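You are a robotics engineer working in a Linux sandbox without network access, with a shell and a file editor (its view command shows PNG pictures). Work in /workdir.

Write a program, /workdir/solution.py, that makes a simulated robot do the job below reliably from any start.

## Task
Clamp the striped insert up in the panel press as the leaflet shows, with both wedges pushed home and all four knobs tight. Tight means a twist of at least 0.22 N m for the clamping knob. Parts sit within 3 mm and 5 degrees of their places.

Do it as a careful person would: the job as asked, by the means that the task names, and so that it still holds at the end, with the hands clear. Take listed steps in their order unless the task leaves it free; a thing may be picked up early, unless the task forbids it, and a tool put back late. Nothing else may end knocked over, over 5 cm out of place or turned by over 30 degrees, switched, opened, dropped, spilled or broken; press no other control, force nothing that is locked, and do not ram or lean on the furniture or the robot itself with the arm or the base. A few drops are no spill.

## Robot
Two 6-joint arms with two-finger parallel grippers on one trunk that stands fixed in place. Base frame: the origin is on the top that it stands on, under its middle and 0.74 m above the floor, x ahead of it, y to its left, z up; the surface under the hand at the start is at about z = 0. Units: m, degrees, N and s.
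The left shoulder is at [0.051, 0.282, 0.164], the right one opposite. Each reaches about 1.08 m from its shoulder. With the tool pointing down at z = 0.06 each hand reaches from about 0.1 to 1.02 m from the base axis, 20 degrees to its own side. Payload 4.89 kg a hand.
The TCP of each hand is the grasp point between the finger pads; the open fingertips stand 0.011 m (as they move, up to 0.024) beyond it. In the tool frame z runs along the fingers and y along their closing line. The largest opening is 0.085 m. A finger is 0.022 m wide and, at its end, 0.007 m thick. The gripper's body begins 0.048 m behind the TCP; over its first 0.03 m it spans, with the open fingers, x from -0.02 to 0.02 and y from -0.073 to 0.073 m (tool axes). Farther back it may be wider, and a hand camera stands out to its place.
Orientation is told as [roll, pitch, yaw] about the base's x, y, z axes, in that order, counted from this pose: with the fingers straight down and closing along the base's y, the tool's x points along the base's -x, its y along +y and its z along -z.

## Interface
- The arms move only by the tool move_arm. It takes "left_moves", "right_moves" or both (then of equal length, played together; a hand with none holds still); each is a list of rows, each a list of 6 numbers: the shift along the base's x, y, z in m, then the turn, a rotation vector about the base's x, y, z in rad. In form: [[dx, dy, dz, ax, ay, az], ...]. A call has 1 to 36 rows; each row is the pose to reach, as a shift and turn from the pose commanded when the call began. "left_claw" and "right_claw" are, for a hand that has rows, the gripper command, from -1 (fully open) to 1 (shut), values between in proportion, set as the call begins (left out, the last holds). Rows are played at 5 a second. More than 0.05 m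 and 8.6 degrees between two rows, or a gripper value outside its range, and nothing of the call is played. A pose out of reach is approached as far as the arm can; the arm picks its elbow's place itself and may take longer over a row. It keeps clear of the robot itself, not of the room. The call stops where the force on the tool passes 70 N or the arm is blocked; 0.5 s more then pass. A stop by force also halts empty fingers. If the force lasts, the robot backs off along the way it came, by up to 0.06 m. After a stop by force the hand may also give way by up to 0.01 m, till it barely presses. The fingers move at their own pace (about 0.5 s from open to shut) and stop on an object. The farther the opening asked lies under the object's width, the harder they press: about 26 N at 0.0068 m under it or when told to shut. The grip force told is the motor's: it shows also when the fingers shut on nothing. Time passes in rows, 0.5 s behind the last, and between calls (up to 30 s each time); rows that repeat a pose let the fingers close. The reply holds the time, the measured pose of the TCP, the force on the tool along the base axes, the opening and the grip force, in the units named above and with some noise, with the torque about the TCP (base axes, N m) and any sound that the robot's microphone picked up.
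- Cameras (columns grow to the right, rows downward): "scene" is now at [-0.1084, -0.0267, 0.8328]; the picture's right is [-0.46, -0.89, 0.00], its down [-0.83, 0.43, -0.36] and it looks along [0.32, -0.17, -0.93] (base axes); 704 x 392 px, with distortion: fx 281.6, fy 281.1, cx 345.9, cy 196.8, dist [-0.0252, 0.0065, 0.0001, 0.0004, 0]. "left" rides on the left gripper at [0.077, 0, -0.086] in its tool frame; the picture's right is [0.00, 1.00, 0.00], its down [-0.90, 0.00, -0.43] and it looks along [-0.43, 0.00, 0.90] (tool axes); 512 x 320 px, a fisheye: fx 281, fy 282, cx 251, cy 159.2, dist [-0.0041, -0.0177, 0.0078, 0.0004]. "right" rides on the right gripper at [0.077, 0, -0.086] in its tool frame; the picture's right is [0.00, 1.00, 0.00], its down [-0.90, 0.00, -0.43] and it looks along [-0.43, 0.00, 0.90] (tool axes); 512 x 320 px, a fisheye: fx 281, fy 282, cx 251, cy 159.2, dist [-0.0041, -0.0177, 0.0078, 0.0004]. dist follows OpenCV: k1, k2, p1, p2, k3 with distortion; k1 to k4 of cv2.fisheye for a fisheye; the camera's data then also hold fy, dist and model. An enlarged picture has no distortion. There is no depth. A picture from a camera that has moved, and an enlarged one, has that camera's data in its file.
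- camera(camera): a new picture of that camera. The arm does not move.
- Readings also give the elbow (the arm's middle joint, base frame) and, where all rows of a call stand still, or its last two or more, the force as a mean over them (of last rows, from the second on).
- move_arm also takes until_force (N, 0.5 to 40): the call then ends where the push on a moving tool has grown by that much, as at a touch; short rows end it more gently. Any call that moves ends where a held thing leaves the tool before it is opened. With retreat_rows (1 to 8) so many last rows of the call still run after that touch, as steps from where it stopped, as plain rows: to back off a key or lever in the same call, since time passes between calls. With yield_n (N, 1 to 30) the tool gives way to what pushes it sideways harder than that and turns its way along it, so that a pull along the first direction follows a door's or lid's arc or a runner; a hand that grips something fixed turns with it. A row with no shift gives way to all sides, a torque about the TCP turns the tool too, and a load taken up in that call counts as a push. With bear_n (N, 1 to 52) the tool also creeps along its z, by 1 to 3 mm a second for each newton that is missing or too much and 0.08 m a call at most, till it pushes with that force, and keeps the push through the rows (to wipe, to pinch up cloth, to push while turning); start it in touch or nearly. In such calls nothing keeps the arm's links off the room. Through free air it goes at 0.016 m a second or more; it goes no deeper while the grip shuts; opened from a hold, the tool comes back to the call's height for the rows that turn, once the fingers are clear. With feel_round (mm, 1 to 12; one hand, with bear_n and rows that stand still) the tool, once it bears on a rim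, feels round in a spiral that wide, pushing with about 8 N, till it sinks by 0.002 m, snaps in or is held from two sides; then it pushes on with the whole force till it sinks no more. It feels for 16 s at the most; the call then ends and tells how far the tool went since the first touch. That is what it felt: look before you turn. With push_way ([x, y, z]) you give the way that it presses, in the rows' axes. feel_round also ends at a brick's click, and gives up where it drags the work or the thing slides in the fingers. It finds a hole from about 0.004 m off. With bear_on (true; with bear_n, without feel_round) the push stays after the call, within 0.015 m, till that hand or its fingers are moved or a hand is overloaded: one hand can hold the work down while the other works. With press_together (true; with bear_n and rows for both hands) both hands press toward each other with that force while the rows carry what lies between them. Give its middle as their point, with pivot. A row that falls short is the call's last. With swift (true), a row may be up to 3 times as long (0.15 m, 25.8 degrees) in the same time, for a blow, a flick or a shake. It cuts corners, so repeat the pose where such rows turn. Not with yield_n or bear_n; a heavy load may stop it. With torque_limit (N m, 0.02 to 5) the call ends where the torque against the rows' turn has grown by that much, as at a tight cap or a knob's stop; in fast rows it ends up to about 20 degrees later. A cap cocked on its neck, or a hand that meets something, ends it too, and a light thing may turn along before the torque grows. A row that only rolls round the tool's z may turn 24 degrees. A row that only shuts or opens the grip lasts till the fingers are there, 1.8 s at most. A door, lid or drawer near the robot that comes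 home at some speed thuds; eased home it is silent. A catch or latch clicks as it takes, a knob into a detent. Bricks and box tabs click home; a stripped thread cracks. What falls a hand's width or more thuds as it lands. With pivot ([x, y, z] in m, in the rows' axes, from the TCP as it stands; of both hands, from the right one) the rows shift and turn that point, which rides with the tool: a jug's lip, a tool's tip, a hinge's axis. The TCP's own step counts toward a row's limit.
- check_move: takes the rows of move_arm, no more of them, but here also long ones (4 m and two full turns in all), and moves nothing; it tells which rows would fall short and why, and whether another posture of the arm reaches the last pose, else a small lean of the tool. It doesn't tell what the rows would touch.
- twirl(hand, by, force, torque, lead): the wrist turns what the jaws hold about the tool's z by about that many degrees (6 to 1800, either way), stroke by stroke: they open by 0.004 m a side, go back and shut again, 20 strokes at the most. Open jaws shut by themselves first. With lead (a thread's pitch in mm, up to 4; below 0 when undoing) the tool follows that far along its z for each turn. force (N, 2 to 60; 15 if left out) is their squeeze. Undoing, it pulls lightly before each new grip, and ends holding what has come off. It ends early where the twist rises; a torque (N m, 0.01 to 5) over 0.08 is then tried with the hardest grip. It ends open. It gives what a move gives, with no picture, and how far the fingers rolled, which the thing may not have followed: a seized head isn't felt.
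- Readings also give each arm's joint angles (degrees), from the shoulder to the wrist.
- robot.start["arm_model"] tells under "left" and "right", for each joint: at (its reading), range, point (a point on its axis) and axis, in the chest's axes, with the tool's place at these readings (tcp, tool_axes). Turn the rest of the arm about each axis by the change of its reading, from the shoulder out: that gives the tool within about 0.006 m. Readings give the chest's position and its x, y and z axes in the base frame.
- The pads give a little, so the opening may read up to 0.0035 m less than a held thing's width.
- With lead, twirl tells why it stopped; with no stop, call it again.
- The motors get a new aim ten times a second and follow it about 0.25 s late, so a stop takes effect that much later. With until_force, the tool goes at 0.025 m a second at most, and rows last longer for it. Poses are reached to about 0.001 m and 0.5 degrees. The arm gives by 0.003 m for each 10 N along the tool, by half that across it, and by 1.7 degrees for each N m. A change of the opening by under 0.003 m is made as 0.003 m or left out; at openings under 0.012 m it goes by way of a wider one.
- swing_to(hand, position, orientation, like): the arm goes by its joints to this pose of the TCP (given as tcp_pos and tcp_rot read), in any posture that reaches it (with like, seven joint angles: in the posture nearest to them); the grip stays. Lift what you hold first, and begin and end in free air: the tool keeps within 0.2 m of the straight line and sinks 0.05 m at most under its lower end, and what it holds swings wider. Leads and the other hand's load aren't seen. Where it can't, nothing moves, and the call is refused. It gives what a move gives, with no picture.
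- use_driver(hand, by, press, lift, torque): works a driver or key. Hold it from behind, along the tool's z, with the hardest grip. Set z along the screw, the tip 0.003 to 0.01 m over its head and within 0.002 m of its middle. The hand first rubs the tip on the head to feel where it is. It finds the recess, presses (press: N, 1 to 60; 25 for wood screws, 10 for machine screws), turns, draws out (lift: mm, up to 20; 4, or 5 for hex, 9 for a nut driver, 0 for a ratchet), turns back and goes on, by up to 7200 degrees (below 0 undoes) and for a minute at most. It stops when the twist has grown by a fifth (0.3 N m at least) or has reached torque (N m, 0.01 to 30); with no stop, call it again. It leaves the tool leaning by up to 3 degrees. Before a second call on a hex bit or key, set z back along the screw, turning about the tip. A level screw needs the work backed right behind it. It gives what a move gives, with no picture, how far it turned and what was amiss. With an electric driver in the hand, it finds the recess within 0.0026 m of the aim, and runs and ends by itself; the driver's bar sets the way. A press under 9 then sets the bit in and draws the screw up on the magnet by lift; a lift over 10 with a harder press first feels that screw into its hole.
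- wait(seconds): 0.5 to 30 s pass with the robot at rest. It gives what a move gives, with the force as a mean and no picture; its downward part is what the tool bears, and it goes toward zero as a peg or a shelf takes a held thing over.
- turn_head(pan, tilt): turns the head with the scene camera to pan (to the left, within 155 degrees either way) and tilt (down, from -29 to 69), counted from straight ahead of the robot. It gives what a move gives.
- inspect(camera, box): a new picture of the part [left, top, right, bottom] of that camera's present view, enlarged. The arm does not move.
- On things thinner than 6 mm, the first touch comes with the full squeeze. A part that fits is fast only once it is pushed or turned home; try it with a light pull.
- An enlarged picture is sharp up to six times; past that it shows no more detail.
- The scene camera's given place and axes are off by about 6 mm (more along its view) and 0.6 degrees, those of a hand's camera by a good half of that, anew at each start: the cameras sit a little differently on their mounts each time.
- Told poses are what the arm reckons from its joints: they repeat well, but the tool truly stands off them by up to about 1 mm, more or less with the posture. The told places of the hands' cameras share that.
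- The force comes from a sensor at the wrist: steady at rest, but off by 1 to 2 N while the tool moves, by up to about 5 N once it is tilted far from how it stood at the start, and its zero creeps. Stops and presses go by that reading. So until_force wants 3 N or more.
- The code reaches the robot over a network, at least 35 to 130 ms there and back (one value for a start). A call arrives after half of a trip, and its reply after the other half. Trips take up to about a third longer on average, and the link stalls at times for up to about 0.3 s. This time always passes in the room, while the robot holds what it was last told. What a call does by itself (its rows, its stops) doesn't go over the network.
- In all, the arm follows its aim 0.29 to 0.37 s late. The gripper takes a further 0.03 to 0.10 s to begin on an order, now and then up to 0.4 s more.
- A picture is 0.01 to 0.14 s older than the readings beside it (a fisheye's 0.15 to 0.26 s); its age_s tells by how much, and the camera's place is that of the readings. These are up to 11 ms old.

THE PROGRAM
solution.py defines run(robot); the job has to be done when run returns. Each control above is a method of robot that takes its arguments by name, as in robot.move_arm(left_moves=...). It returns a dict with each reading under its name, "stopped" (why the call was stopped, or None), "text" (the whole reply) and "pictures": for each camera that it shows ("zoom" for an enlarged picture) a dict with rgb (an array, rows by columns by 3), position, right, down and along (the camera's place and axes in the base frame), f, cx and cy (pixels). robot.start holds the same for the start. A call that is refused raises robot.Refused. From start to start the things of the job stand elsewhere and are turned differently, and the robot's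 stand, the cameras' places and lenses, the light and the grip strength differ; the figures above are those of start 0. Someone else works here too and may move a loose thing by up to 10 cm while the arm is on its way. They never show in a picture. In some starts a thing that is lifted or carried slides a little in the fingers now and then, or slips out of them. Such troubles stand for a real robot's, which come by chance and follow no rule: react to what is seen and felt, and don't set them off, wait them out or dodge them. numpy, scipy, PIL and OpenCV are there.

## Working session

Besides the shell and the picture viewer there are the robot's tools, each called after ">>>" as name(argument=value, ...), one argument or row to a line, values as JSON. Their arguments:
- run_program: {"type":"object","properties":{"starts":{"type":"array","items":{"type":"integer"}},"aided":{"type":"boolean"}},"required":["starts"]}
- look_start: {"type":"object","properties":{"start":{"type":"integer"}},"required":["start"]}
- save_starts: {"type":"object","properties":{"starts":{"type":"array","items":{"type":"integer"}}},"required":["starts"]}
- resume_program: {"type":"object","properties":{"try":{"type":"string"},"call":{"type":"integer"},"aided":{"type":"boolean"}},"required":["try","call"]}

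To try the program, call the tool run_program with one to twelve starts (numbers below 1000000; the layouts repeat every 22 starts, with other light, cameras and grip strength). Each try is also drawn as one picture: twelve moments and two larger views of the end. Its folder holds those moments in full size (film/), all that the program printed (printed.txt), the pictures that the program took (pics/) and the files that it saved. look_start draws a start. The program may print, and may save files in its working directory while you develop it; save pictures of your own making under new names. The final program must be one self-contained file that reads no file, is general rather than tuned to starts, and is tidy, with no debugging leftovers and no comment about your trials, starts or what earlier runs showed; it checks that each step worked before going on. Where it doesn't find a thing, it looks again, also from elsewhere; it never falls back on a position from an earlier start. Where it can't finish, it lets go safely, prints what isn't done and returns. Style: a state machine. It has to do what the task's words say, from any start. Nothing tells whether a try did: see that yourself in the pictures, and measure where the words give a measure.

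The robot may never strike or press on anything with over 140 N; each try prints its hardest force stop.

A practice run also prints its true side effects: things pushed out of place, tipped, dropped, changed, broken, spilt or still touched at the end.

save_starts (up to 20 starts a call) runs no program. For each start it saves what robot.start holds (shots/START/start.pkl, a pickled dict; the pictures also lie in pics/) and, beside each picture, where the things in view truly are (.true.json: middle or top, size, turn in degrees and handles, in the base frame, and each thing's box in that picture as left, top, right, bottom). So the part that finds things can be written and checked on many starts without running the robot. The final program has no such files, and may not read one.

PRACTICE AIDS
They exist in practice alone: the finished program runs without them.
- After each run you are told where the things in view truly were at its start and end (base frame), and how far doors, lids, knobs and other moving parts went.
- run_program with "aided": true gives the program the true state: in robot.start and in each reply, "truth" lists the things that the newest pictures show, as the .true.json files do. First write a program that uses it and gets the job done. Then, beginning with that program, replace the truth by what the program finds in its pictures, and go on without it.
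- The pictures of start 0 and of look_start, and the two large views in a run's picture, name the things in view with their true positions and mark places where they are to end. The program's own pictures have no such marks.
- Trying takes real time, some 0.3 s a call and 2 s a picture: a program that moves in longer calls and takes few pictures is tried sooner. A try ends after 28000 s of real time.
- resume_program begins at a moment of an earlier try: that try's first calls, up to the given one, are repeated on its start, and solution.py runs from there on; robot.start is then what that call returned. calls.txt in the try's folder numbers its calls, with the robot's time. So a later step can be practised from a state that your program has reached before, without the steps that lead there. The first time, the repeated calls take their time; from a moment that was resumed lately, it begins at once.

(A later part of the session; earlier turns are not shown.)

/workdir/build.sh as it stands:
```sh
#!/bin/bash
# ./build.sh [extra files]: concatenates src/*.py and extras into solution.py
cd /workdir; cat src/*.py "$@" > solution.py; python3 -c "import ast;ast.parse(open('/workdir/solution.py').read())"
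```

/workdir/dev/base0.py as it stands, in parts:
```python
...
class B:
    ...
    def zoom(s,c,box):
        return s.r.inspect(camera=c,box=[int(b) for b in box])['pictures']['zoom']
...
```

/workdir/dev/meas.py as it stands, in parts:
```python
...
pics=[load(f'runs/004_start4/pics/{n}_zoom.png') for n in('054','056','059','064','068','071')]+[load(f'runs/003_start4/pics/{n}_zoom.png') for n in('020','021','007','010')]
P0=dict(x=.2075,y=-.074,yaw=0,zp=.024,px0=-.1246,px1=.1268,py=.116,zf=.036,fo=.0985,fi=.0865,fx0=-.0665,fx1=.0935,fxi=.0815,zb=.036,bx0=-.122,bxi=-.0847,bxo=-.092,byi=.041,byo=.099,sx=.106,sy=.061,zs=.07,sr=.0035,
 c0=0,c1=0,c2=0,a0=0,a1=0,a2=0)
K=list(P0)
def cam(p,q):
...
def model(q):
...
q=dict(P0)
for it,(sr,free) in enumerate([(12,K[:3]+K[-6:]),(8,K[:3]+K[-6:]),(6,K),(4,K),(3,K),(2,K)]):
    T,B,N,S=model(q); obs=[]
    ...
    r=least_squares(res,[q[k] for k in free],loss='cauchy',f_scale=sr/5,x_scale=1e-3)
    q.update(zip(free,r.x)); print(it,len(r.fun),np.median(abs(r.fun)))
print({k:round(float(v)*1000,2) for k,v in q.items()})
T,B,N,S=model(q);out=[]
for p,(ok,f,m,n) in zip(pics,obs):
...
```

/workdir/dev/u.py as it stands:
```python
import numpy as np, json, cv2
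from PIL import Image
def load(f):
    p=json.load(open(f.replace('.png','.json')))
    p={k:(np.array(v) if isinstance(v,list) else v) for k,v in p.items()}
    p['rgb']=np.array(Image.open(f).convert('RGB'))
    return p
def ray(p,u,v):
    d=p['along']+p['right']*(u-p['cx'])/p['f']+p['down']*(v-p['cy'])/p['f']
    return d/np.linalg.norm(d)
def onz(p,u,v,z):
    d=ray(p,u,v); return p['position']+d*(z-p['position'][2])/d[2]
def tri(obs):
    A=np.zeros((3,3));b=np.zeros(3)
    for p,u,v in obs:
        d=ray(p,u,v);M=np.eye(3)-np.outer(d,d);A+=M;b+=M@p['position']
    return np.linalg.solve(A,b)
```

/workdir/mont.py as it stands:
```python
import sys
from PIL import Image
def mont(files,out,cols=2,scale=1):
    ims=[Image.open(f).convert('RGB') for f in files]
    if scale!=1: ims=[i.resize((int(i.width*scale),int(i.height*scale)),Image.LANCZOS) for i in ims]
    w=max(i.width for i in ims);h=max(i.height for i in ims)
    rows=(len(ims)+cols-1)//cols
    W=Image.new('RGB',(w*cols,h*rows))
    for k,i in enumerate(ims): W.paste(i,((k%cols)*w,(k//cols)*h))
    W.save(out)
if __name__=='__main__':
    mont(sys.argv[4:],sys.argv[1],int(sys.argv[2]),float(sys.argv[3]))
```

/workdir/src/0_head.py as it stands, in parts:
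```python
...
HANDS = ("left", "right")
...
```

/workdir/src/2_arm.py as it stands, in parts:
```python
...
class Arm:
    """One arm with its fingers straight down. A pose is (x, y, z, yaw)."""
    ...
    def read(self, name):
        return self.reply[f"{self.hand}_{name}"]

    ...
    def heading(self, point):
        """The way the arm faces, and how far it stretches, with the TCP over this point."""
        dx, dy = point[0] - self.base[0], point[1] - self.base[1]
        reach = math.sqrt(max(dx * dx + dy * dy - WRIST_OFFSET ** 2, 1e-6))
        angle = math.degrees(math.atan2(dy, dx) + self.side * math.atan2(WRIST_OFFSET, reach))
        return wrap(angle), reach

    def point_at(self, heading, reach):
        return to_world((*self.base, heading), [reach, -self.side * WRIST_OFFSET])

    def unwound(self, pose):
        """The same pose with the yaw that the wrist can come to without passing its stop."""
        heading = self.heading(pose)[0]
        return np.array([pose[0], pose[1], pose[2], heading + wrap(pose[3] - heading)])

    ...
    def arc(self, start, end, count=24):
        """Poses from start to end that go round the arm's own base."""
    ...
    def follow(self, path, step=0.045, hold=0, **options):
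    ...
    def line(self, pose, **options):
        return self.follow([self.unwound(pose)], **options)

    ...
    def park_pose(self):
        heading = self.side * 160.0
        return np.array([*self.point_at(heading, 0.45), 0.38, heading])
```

>>> run_program(
  starts=[0,7],
)

```text
start 0: the program ran to its end; ended at 117 s after 64 calls; force stops 0; side effects: none; picture: runs/005_start0/film.png
truly, at the start (base frame, m): maple stave middle [0.202, -0.32, 0.007], turned 131.0 degrees; walnut strip middle [0.189, -0.193, 0.007], turned 175.0 degrees; padauk stave middle [0.317, -0.277, 0.007], turned -87.0 degrees; walnut strip middle [0.419, -0.334, 0.007], turned -99.0 degrees; maple stave middle [0.463, -0.103, 0.007], turned -87.0 degrees; pressure bar middle [0.511, -0.419, 0.006], turned 119.0 degrees; wedge middle [0.592, 0.216, 0.006], turned -72.0 degrees; caul middle [0.293, 0.101, 0.01], turned -92.0 degrees; wedge middle [0.473, 0.252, 0.006], turned -91.0 degrees; caul middle [0.333, 0.156, 0.01], turned -85.0 degrees; thick washer middle [0.21, 0.208, 0.013], turned -90.0 degrees; thick washer middle [0.259, 0.21, 0.013], turned -87.0 degrees; thick washer middle [0.33, 0.208, 0.013], turned -90.0 degrees; thick washer middle [0.373, 0.209, 0.013], turned -94.0 degrees; clamping knob middle [0.291, 0.299, 0.012], turned -126.0 degrees; clamping knob middle [0.071, 0.141, 0.012], turned 101.0 degrees
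truly, at the end (base frame, m): walnut strip middle [0.189, -0.193, 0.007], turned 175.0 degrees; padauk stave middle [0.317, -0.277, 0.007], turned -87.0 degrees; walnut strip middle [0.419, -0.334, 0.007], turned -99.0 degrees; maple stave middle [0.463, -0.103, 0.007], turned -87.0 degrees; pressure bar middle [0.511, -0.419, 0.006], turned 119.0 degrees; wedge middle [0.592, 0.216, 0.006], turned -72.0 degrees; caul middle [0.293, 0.101, 0.01], turned -92.0 degrees; wedge middle [0.473, 0.252, 0.006], turned -91.0 degrees; caul middle [0.333, 0.156, 0.01], turned -85.0 degrees; thick washer middle [0.21, 0.208, 0.013], turned -90.0 degrees; thick washer middle [0.259, 0.21, 0.013], turned -87.0 degrees; thick washer middle [0.33, 0.208, 0.013], turned -90.0 degrees; thick washer middle [0.373, 0.209, 0.013], turned -94.0 degrees; clamping knob middle [0.291, 0.299, 0.012], turned -126.0 degrees; clamping knob middle [0.395, 0.279, 0.012], turned -16.0 degrees
1 -0.2] w 0.085 None [47.8, 17.0, 0.0, 108.7, 125.9, 90.1, 47.9]
fix left aim [ 0.3255 -0.0717  0.0997  0.1   ] at [ 0.3259 -0.0724  0.1001] [-0.1, -0.2, 0.1] F [-0.5 -0.1 -0.2] w 0.085 None [47.8, 17.0, 0.0, 108.7, 125.9, 90.1, 47.9]
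fix left aim [ 0.3256 -0.0713  0.0996  0.    ] at [ 0.326  -0.0715  0.0992] [-0.1, -0.2, 0.1] F [-0.3 -0.5  0.3] w 0.085 None [47.7, 17.0, 0.0, 108.9, 126.1, 90.1, 47.9]
park left aim [ -0.317    0.6997   0.38   160.    ] at [-0.3169  0.6994  0.3797] [0.0, 0.0, 160.1] F [-0.6 -0.3 -0.1] w 0.085 None [-160.0, -5.5, 0.0, 90.5, 84.9, 90.0, 0.1]
None
view right aim [ 0.356 -0.072  0.24   0.   ] at [ 0.3561 -0.0716  0.2399] [-0.2, -0.1, 0.1] F [-0.2  0.   0.1] w 0.085 None [32.7, -5.4, 0.0, 111.0, 105.5, 90.3, 32.6]
None
view right aim [ 3.26e-01 -5.20e-02  2.00e-01  9.00e+01] at [ 0.3264 -0.0519  0.1998] [0.0, 0.1, 89.7] F [ 0.3 -0.3 -0.2] w 0.085 None [37.0, -4.0, 0.0, 115.8, 111.8, 90.1, -52.7]
None
view right aim [ 2.965e-01 -6.680e-02  1.500e-01  1.700e+02] at [ 0.2963 -0.0668  0.1501] [0.1, 0.1, 170.1] F [ 0.  -0.1  0.1] w 0.085 None [37.9, -4.9, 0.0, 124.8, 119.8, 90.1, -132.2]
None
view right aim [  0.326  -0.112   0.13  -90.   ] at [ 0.3261 -0.1123  0.1295] [0.1, 0.2, -90.0] F [-0.1  0.1 -0.3] w 0.085 None [29.9, -6.0, 0.0, 129.3, 123.5, 89.9, 119.8]
None
view right aim [ 0.326 -0.072  0.1    0.   ] at [ 0.3259 -0.072   0.0998] [0.1, 0.0, 0.0] F [ 0.3 -0.2 -0.1] w 0.085 None [34.8, 1.6, 0.0, 127.4, 129.1, 89.9, 34.8]
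fix right aim [ 0.3261 -0.072   0.1002  0.    ] at [ 0.3259 -0.072   0.0999] [0.1, 0.0, -0.1] F [ 0.1 -0.2 -0.4] w 0.085 None [34.8, 1.6, 0.0, 127.4, 129.1, 89.9, 34.8]
fix right aim [ 0.3262 -0.072   0.1003  0.1   ] at [ 0.3259 -0.072   0.0999] [0.1, 0.0, -0.1] F [ 0.  -0.3 -0.5] w 0.085 None [34.8, 1.6, 0.0, 127.4, 129.1, 89.9, 34.8]
fix right aim [ 0.3263 -0.072   0.1004  0.2   ] at [ 0.3259 -0.072   0.0999] [0.1, 0.0, -0.1] F [ 0.4 -0.3 -0.4] w 0.085 None [34.8, 1.6, 0.0, 127.4, 129.1, 89.9, 34.8]
fix right aim [ 0.3264 -0.072   0.1005  0.3   ] at [ 0.3267 -0.0722  0.1   ] [0.1, 0.0, 0.4] F [ 0.1 -0.4 -0.3] w 0.085 None [34.7, 1.7, 0.0, 127.3, 129.1, 89.9, 34.2]
fix right aim [ 0.3257 -0.0718  0.1005 -0.1   ] at [ 0.3258 -0.0721  0.1   ] [0.1, 0.0, -0.1] F [ 0.5 -0.4 -0.4] w 0.085 None [34.8, 1.6, 0.0, 127.4, 129.1, 89.9, 34.8]
park right aim [  -0.317    -0.6999    0.38   -160.    ] at [-0.3169 -0.6994  0.3794] [0.1, 0.1, -160.1] F [ 0.2 -0.2 -0.6] w 0.085 None [-160.0, -5.5, 0.0, 90.4, 84.9, 89.9, 0.0]

start 7: the program ran to its end; ended at 117 s after 64 calls; force stops 0; side effects: none; picture: runs/005_start7/film.png
truly, at the start (base frame, m): maple stave middle [0.243, -0.363, 0.007], turned 87.0 degrees; walnut strip middle [0.097, -0.231, 0.007], turned -69.0 degrees; padauk stave middle [0.309, -0.352, 0.007], turned -90.0 degrees; walnut strip middle [0.37, -0.352, 0.007], turned -94.0 degrees; maple stave middle [0.185, -0.38, 0.007], turned 88.0 degrees; pressure bar middle [0.486, -0.41, 0.006], turned 2.0 degrees; wedge middle [0.322, 0.333, 0.006], turned 135.0 degrees; caul middle [0.252, 0.009, 0.01], turned -91.0 degrees; wedge middle [0.465, 0.31, 0.006], turned 18.0 degrees; caul middle [0.215, 0.081, 0.01], turned -89.0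 degrees; thick washer middle [0.21, 0.158, 0.013], turned -90.0 degrees; thick washer middle [0.271, 0.159, 0.013], turned -84.0 degrees; thick washer middle [0.335, 0.159, 0.013], turned -85.0 degrees; thick washer middle [0.39, 0.158, 0.013], turned -90.0 degrees; clamping knob middle [0.18, 0.213, 0.012], turned -110.0 degrees; clamping knob middle [0.528, 0.161, 0.012], turned 144.0 degrees
truly, at the end (base frame, m): maple stave middle [0.243, -0.363, 0.007], turned 87.0 degrees; padauk stave middle [0.309, -0.352, 0.007], turned -90.0 degrees; walnut strip middle [0.37, -0.352, 0.007], turned -94.0 degrees; maple stave middle [0.185, -0.38, 0.007], turned 88.0 degrees; pressure bar middle [0.486, -0.41, 0.006], turned 2.0 degrees; wedge middle [0.322, 0.333, 0.006], turned 135.0 degrees; caul middle [0.252, 0.009, 0.01], turned -91.0 degrees; wedge middle [0.465, 0.31, 0.006], turned 18.0 degrees; caul middle [0.215, 0.081, 0.01], turned -89.0 degrees; thick washer middle [0.21, 0.158, 0.013], turned -90.0 degrees; thick washer middle [0.271, 0.159, 0.013], turned -84.0 degrees; thick washer middle [0.335, 0.159, 0.013], turned -85.0 degrees; thick washer middle [0.39, 0.158, 0.013], turned -90.0 degrees; clamping knob middle [0.18, 0.213, 0.012], turned -110.0 degrees; clamping knob middle [0.528, 0.161, 0.012], turned 144.0 degrees; clamping knob middle [0.334, 0.245, 0.012], turned -41.0 degrees
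20.2, 0.0, 104.0, 124.1, 90.2, 50.8]
fix left aim [ 0.3139 -0.1078  0.0998  0.1   ] at [ 0.3137 -0.1081  0.0994] [0.2, -0.1, 0.1] F [-0.1  0.4  0.6] w 0.0853 None [51.2, 20.3, 0.0, 104.0, 124.2, 90.2, 51.3]
fix left aim [ 0.3142 -0.1077  0.1004  0.    ] at [ 0.3138 -0.1081  0.1006] [0.2, -0.1, 0.1] F [ 0.   0.6 -0.4] w 0.0853 None [51.2, 20.2, 0.0, 104.0, 124.1, 90.2, 51.3]
park left aim [ -0.317    0.6998   0.38   160.    ] at [-0.3162  0.6995  0.3796] [-0.1, 0.3, 159.9] F [ 0.7  0.3 -0.1] w 0.0853 None [-160.1, -5.5, 0.0, 90.3, 84.6, 89.9, -0.2]
None
view right aim [ 0.344 -0.108  0.24   0.   ] at [ 0.344  -0.1075  0.2399] [0.2, -0.1, -0.1] F [ 0.4 -0.4  0. ] w 0.0853 None [29.2, -10.8, 0.0, 115.6, 105.0, 89.9, 29.3]
None
view right aim [ 3.14e-01 -8.80e-02  2.00e-01  9.00e+01] at [ 0.3145 -0.0881  0.2003] [0.1, 0.2, 89.8] F [ 0.3 -0.4  0. ] w 0.0853 None [33.9, -9.3, 0.0, 120.4, 110.9, 90.1, -55.9]
None
view right aim [ 2.845e-01 -1.028e-01  1.500e-01  1.700e+02] at [ 0.2846 -0.1028  0.1497] [0.2, -0.1, 169.8] F [ 0.1 -0.5 -0.1] w 0.0853 None [34.6, -10.5, 0.0, 129.4, 118.8, 90.1, -135.2]
None
view right aim [  0.314  -0.148   0.13  -90.   ] at [ 0.314  -0.1475  0.1302] [0.1, 0.1, -90.0] F [0.3 0.1 0. ] w 0.0853 None [25.9, -11.6, 0.0, 133.6, 122.2, 90.0, 115.8]
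None
view right aim [ 0.314 -0.108  0.1    0.   ] at [ 0.3142 -0.1078  0.0998] [-0.1, 0.0, 0.0] F [ 0.2 -0.4 -0.3] w 0.0853 None [31.4, -3.4, 0.0, 132.3, 128.8, 90.1, 31.5]
fix right aim [ 0.3138 -0.1082  0.1002  0.    ] at [ 0.3142 -0.1078  0.0998] [-0.1, 0.0, -0.1] F [-0.2 -0.3 -0.2] w 0.0853 None [31.4, -3.4, 0.0, 132.3, 128.8, 90.1, 31.5]
fix right aim [ 0.3136 -0.1084  0.1004  0.1   ] at [ 0.3142 -0.1078  0.0998] [-0.1, 0.0, -0.1] F [-0.2 -0.5 -0.1] w 0.0853 None [31.4, -3.4, 0.0, 132.3, 128.8, 90.1, 31.5]
fix right aim [ 0.3134 -0.1086  0.1006  0.2   ] at [ 0.3142 -0.108   0.101 ] [-0.1, 0.0, -0.1] F [-0.1 -0.4 -0.4] w 0.0853 None [31.4, -3.5, 0.0, 132.2, 128.6, 90.1, 31.5]
fix right aim [ 0.3132 -0.1086  0.0996  0.3   ] at [ 0.3141 -0.1082  0.0999] [-0.1, 0.0, 0.4] F [-0.1 -0.3 -0.1] w 0.0853 None [31.4, -3.4, 0.0, 132.3, 128.8, 90.1, 31.0]
fix right aim [ 0.3131 -0.1084  0.0997 -0.1   ] at [ 0.3131 -0.108   0.0998] [-0.1, 0.0, -0.1] F [ 0.1  0.  -0.1] w 0.0853 None [31.5, -3.5, 0.0, 132.4, 128.8, 90.1, 31.6]
park right aim [  -0.317    -0.6998    0.38   -160.    ] at [-0.3168 -0.6993  0.38  ] [0.0, -0.2, -160.0] F [ 0.1 -0.5 -0.3] w 0.0853 None [-160.0, -5.6, 0.0, 90.6, 85.1, 90.0, 0.0]
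```

```bash
cd /workdir; ls runs; d=$(ls -d runs/* | tail -2|head -1); cut -c1-200 $d/printed.txt; ls $d/pics/*.png | xargs -n1 basename | tr '\n' ' '
```

```text
002_start4
003_start4
004_start4
005_start0
005_start7
park left aim [ -0.317    0.6997   0.38   160.    ] at [-0.3163  0.7003  0.3798] [0.1, 0.1, 160.0] F [-0.7  0.4 -0.3] w 0.085 None [-159.9, -5.4, 0.0, 90.3, 84.8, 90.1, 0.1]
park right aim [  -0.317    -0.6999    0.38   -160.    ] at [-0.317  -0.6993  0.3794] [0.0, -0.1, -160.0] F [ 0.1 -0.3 -0.2] w 0.085 None [-160.0, -5.6, 0.0, 90.5, 85.1, 90.0, 0.0]
PRESS [ 0.326 -0.072]
None
view left aim [ 0.356 -0.072  0.24   0.   ] at [ 0.3558 -0.0721  0.2398] [0.0, 0.1, -0.1] F [-1.1 -0.1 -0.1] w 0.085 None [45.5, 10.8, 0.0, 94.0, 104.7, 90.0, 45.4]
None
view left aim [  0.326  -0.092   0.2   -90.   ] at [ 0.3266 -0.0919  0.1997] [0.0, -0.1, -90.0] F [-0.5 -0.2 -0.1] w 0.085 None [49.0, 12.7, 0.0, 97.7, 110.5, 89.9, -40.9]
None
view left aim [ 2.965e-01 -7.720e-02  1.500e-01 -1.700e+02] at [ 0.2964 -0.0771  0.1499] [-0.1, 0.2, -170.1] F [-0.9 -0.6 -0.1] w 0.085 None [50.6, 12.2, 0.0, 106.4, 118.6, 90.2, -119.6]
None
view left aim [ 3.26e-01 -3.20e-02  1.30e-01  9.00e+01] at [ 0.3258 -0.0324  0.1293] [0.1, 0.2, 89.8] F [-0.7 -0.4  0. ] w 0.085 None [44.7, 10.3, 0.0, 112.2, 122.6, 89.8, 134.5]
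None
view left aim [ 0.326 -0.072  0.1    0.   ] at [ 0.3258 -0.0723  0.1001] [-0.1, -0.2, 0.1] F [-0.1  0.6  0.5] w 0.085 None [47.8, 17.0, 0.0, 108.7, 125.9, 90.1, 47.9]
fix left aim [ 0.3262 -0.0717  0.0999 -0.1   ] at [ 0.3258 -0.0723  0.1001] [-0.1, -0.2, 0.1] F [-0.3  0.3  0.6] w 0.085 None [47.8, 17.0, 0.0, 108.7, 125.9, 90.1, 47.9]
fix left aim [ 0.3264 -0.0714  0.0998 -0.2   ] at [ 0.327  -0.0713  0.1001] [-0.1, -0.2, -0.4] F [-0.2 -0.5  0.2] w 0.085 None [47.7, 16.9, 0.0, 108.8, 125.9, 90.1, 47.3]
fix left aim [ 0.3254 -0.0721  0.0997  0.2   ] at [ 0.3259 -0.0724  0.1   ] [-0.1, -0.2, 0.1] F [-0.6 -0.1 -0.2] w 0.085 None [47.8, 17.0, 0.0, 108.7, 125.9, 90.1, 47.9]
fix left aim [ 0.3255 -0.0717  0.0997  0.1   ] at [ 0.3259 -0.0724  0.1001] [-0.1, -0.2, 0.1] F [-0.5 -0.1 -0.2] w 0.085 None [47.8, 17.0, 0.0, 108.7, 125.9, 90.1, 47.9]
fix left aim [ 0.3256 -0.0713  0.0996  0.    ] at [ 0.326  -0.0715  0.0992] [-0.1, -0.2, 0.1] F [-0.3 -0.5  0.3] w 0.085 None [47.7, 17.0, 0.0, 108.9, 126.1, 90.1, 47.9]
park left aim [ -0.317    0.6997   0.38   160.    ] at [-0.3169  0.6994  0.3797] [0.0, 0.0, 160.1] F [-0.6 -0.3 -0.1] w 0.085 None [-160.0, -5.5, 0.0, 90.5, 84.9, 90.0, 0.1]
None
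view right aim [ 0.356 -0.072  0.24   0.   ] at [ 0.3561 -0.0716  0.2399] [-0.2, -0.1, 0.1] F [-0.2  0.   0.1] w 0.085 None [32.7, -5.4, 0.0, 111.0, 105.5, 90.3, 32.6]
None
view right aim [ 3.26e-01 -5.20e-02  2.00e-01  9.00e+01] at [ 0.3264 -0.0519  0.1998] [0.0, 0.1, 89.7] F [ 0.3 -0.3 -0.2] w 0.085 None [37.0, -4.0, 0.0, 115.8, 111.8, 90.1, -52.7]
None
view right aim [ 2.965e-01 -6.680e-02  1.500e-01  1.700e+02] at [ 0.2963 -0.0668  0.1501] [0.1, 0.1, 170.1] F [ 0.  -0.1  0.1] w 0.085 None [37.9, -4.9, 0.0, 124.8, 119.8, 90.1, -132.2]
None
view right aim [  0.326  -0.112   0.13  -90.   ] at [ 0.3261 -0.1123  0.1295] [0.1, 0.2, -90.0] F [-0.1  0.1 -0.3] w 0.085 None [29.9, -6.0, 0.0, 129.3, 123.5, 89.9, 119.8]
None
view right aim [ 0.326 -0.072  0.1    0.   ] at [ 0.3259 -0.072   0.0998] [0.1, 0.0, 0.0] F [ 0.3 -0.2 -0.1] w 0.085 None [34.8, 1.6, 0.0, 127.4, 129.1, 89.9, 34.8]
fix right aim [ 0.3261 -0.072   0.1002  0.    ] at [ 0.3259 -0.072   0.0999] [0.1, 0.0, -0.1] F [ 0.1 -0.2 -0.4] w 0.085 None [34.8, 1.6, 0.0, 127.4, 129.1, 89.9, 34.8]
fix right aim [ 0.3262 -0.072   0.1003  0.1   ] at [ 0.3259 -0.072   0.0999] [0.1, 0.0, -0.1] F [ 0.  -0.3 -0.5] w 0.085 None [34.8, 1.6, 0.0, 127.4, 129.1, 89.9, 34.8]
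fix right aim [ 0.3263 -0.072   0.1004  0.2   ] at [ 0.3259 -0.072   0.0999] [0.1, 0.0, -0.1] F [ 0.4 -0.3 -0.4] w 0.085 None [34.8, 1.6, 0.0, 127.4, 129.1, 89.9, 34.8]
fix right aim [ 0.3264 -0.072   0.1005  0.3   ] at [ 0.3267 -0.0722  0.1   ] [0.1, 0.0, 0.4] F [ 0.1 -0.4 -0.3] w 0.085 None [34.7, 1.7, 0.0, 127.3, 129.1, 89.9, 34.2]
fix right aim [ 0.3257 -0.0718  0.1005 -0.1   ] at [ 0.3258 -0.0721  0.1   ] [0.1, 0.0, -0.1] F [ 0.5 -0.4 -0.4] w 0.085 None [34.8, 1.6, 0.0, 127.4, 129.1, 89.9, 34.8]
park right aim [  -0.317    -0.6999    0.38   -160.    ] at [-0.3169 -0.6994  0.3794] [0.1, 0.1, -160.1] F [ 0.2 -0.2 -0.6] w 0.085 None [-160.0, -5.5, 0.0, 90.4, 84.9, 89.9, 0.0]
000_left.png 000_right.png 000_scene.png 010_scene.png 011_zoom.png 012_zoom.png 013_zoom.png 014_zoom.png 020_zoom.png 024_zoom.png 027_zoom.png 032_zoom.png 036_zoom.png 051_zoom.png 055_zoom.png 058_zoom.png 063_zoom.png 067_zoom.png 078_scene.png 
```

```bash
cd /workdir
python3 - <<'E'
import re
s=open('dev/meas.py').read()
s=re.sub(r"pics=\[.*\n","import glob\nD,H,X0,Y0=sys.argv[1],int(sys.argv[2]),float(sys.argv[3]),float(sys.argv[4])\npics=[load(f) for f in sorted(glob.glob(D+'/pics/*zoom.png'))[4+5*H:9+5*H]]\n",s,1)
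s=s.replace("x=.2075,y=-.074","x=X0,y=Y0").replace("px0=-.1246,px1=.1268,py=.116,zf=.036,fo=.0985,fi=.0865,fx0=-.0665,fx1=.0935,fxi=.0815,zb=.036,bx0=-.122,bxi=-.0847,bxo=-.092,byi=.041,byo=.099,sx=.106,sy=.061,zs=.07,sr=.0035","px0=-.123,px1=.125,py=.115,zf=.035,fo=.098,fi=.0865,fx0=-.0665,fx1=.093,fxi=.079,zb=.035,bx0=-.119,bxi=-.084,bxo=-.0916,byi=.041,byo=.093,sx=.105,sy=.06,zs=.068,sr=.0032")
s=s.replace("*1e3]])","*1e3]])").replace("[(12,K[:3]+K[-6:]),","[(40,K[:3]),(25,K[:3]),(12,K[:3]+K[-6:]),").replace("it>1","it>3").replace("(6,K),(4,K),(3,K),(2,K)","(6,K2),(4,K2),(3,K2),(2,K2)").replace("K=list(P0)","K=list(P0);K2=[k for k in K if k!='zp']")
s=s.replace("; print(it,len(r.fun),np.median(abs(r.fun)))","")
s=s[:s.index("T,B,N,S=model(q);out")]+"print(np.median(abs(r.fun)))\n"
open('dev/meas2.py','w').write(s)
E
for h in 0 1; do python3 dev/meas2.py runs/005_start0 $h .326 -.072 & python3 dev/meas2.py runs/005_start7 $h .314 -.108; wait; done | tr -d "'"
cd runs/005_start0/pics;  python3 /workdir/mont.py /tmp/b.png 2 1 011_zoom.png 013_zoom.png 012_zoom.png 014_zoom.png 010_scene.png 078_scene.png
```

```text
{x: 303.02, y: -120.35, yaw: 1.27, zp: 24.0, px0: -122.16, px1: 123.95, py: 114.07, zf: 35.18, fo: 97.23, fi: 86.1, fx0: -66.27, fx1: 92.15, fxi: 78.33, zb: 36.23, bx0: -117.9, bxi: -83.87, bxo: -91.12, byi: 41.19, byo: 91.7, sx: 104.08, sy: 60.07, zs: 68.82, sr: 3.1, c0: 0.67, c1: 5.0, c2: -3.24, a0: 5.14, a1: -3.55, a2: -1.29}
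0.12521325233825575
{x: 303.14, y: -71.53, yaw: -6.71, zp: 24.0, px0: -121.72, px1: 123.9, py: 113.96, zf: 35.27, fo: 97.12, fi: 86.01, fx0: -66.15, fx1: 91.91, fxi: 78.04, zb: 35.9, bx0: -117.97, bxi: -83.84, bxo: -91.0, byi: 41.11, byo: 91.64, sx: 104.14, sy: 60.2, zs: 68.25, sr: 3.16, c0: 1.77, c1: -2.1, c2: -1.53, a0: 2.58, a1: -1.08, a2: -6.77}
0.19992848335464644
{x: 304.11, y: -119.96, yaw: 13.68, zp: 24.0, px0: -121.4, px1: 123.38, py: 113.38, zf: 35.08, fo: 96.85, fi: 85.62, fx0: -65.97, fx1: 91.79, fxi: 77.91, zb: 35.43, bx0: -118.0, bxi: -83.39, bxo: -90.66, byi: 40.93, byo: 91.63, sx: 103.8, sy: 59.82, zs: 68.23, sr: 3.08, c0: -0.82, c1: 2.38, c2: -0.64, a0: 6.11, a1: -8.36, a2: 10.98}
0.11414060618299926
{x: 304.0, y: -69.85, yaw: -4.03, zp: 24.0, px0: -121.87, px1: 123.69, py: 113.79, zf: 35.13, fo: 97.11, fi: 85.9, fx0: -66.18, fx1: 91.97, fxi: 78.05, zb: 35.39, bx0: -118.44, bxi: -83.68, bxo: -90.96, byi: 41.06, byo: 91.88, sx: 103.84, sy: 59.84, zs: 68.75, sr: 3.01, c0: -1.5, c1: 0.16, c2: -1.01, a0: 3.15, a1: 1.52, a2: -9.55}
0.16861909767743843<stdin>:3: DeprecationWarning: 'count' is passed as positional argument
```

View /tmp/b.png

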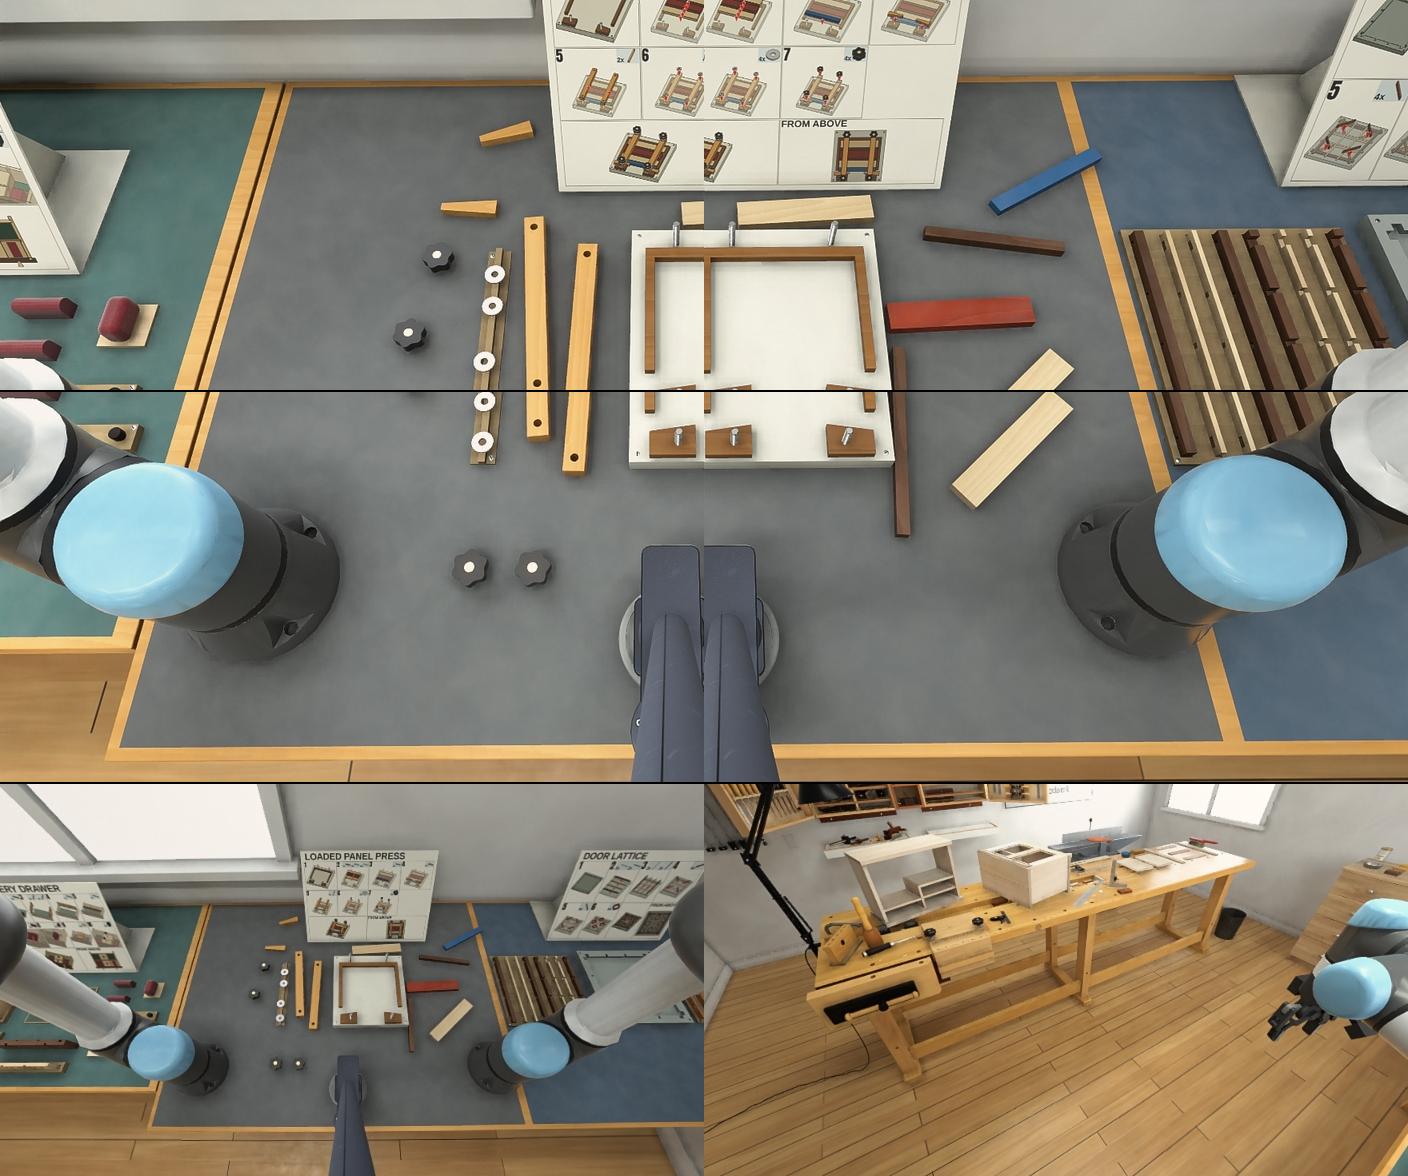

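```bash
cd /workdir
cat > dev/exp2.py <<'E'
def run(robot):
    A={h:Arm(robot,h) for h in HANDS}
    T=robot.start['truth']
    for h,a in A.items():
        p=a.aim.copy(); q=np.array([*a.point_at(a.heading(p)[0],0.35),0.38,p[3]])
        a.follow([[p[0],p[1],0.38,p[3]]]); a.follow([q]); a.follow(a.arc(a.aim,a.park_pose()))
    robot.turn_head(pan=0,tilt=62)
    for u in (235,465):
        for v in (160,285):
            robot.inspect(camera='scene',box=[u-125,v-69,u+125,v+69])
    for h,a in A.items():
        L=[(0.36,a.side*0.3,0.2,0),(0.26,a.side*0.17,0.2,-a.side*60)]
        if h=='left':
            for n in ('wedge','clamping knob','thick washer'):
                c=[t for t in T if t['name']==n and np.hypot(*(np.array(t['centre'][:2])-a.base))>0.24 and .16<t['centre'][0]<.5]
                if c: L.append((*c[0]['centre'][:2],0.085,-90 if n[0]=='t' else 0))
        for i,t in enumerate(L):
            t=a.unwound(t)
            if i==0: a.follow(a.arc(a.aim,[*t[:2],.38,t[3]]))
            elif i>1: a.follow(a.arc(a.aim,[*t[:2],.14,t[3]]))
            a.follow(a.arc(a.aim,t),hold=2)
            robot.inspect(camera=h,box=[71,0,431,260] if i<2 else [191,105,311,225])
        a.line([*a.aim[:2],.38,a.aim[3]]); a.follow(a.arc(a.aim,a.park_pose()))
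    robot.turn_head(pan=150,tilt=0)
E
./build.sh dev/exp2.py
```

```text
(no output)
```

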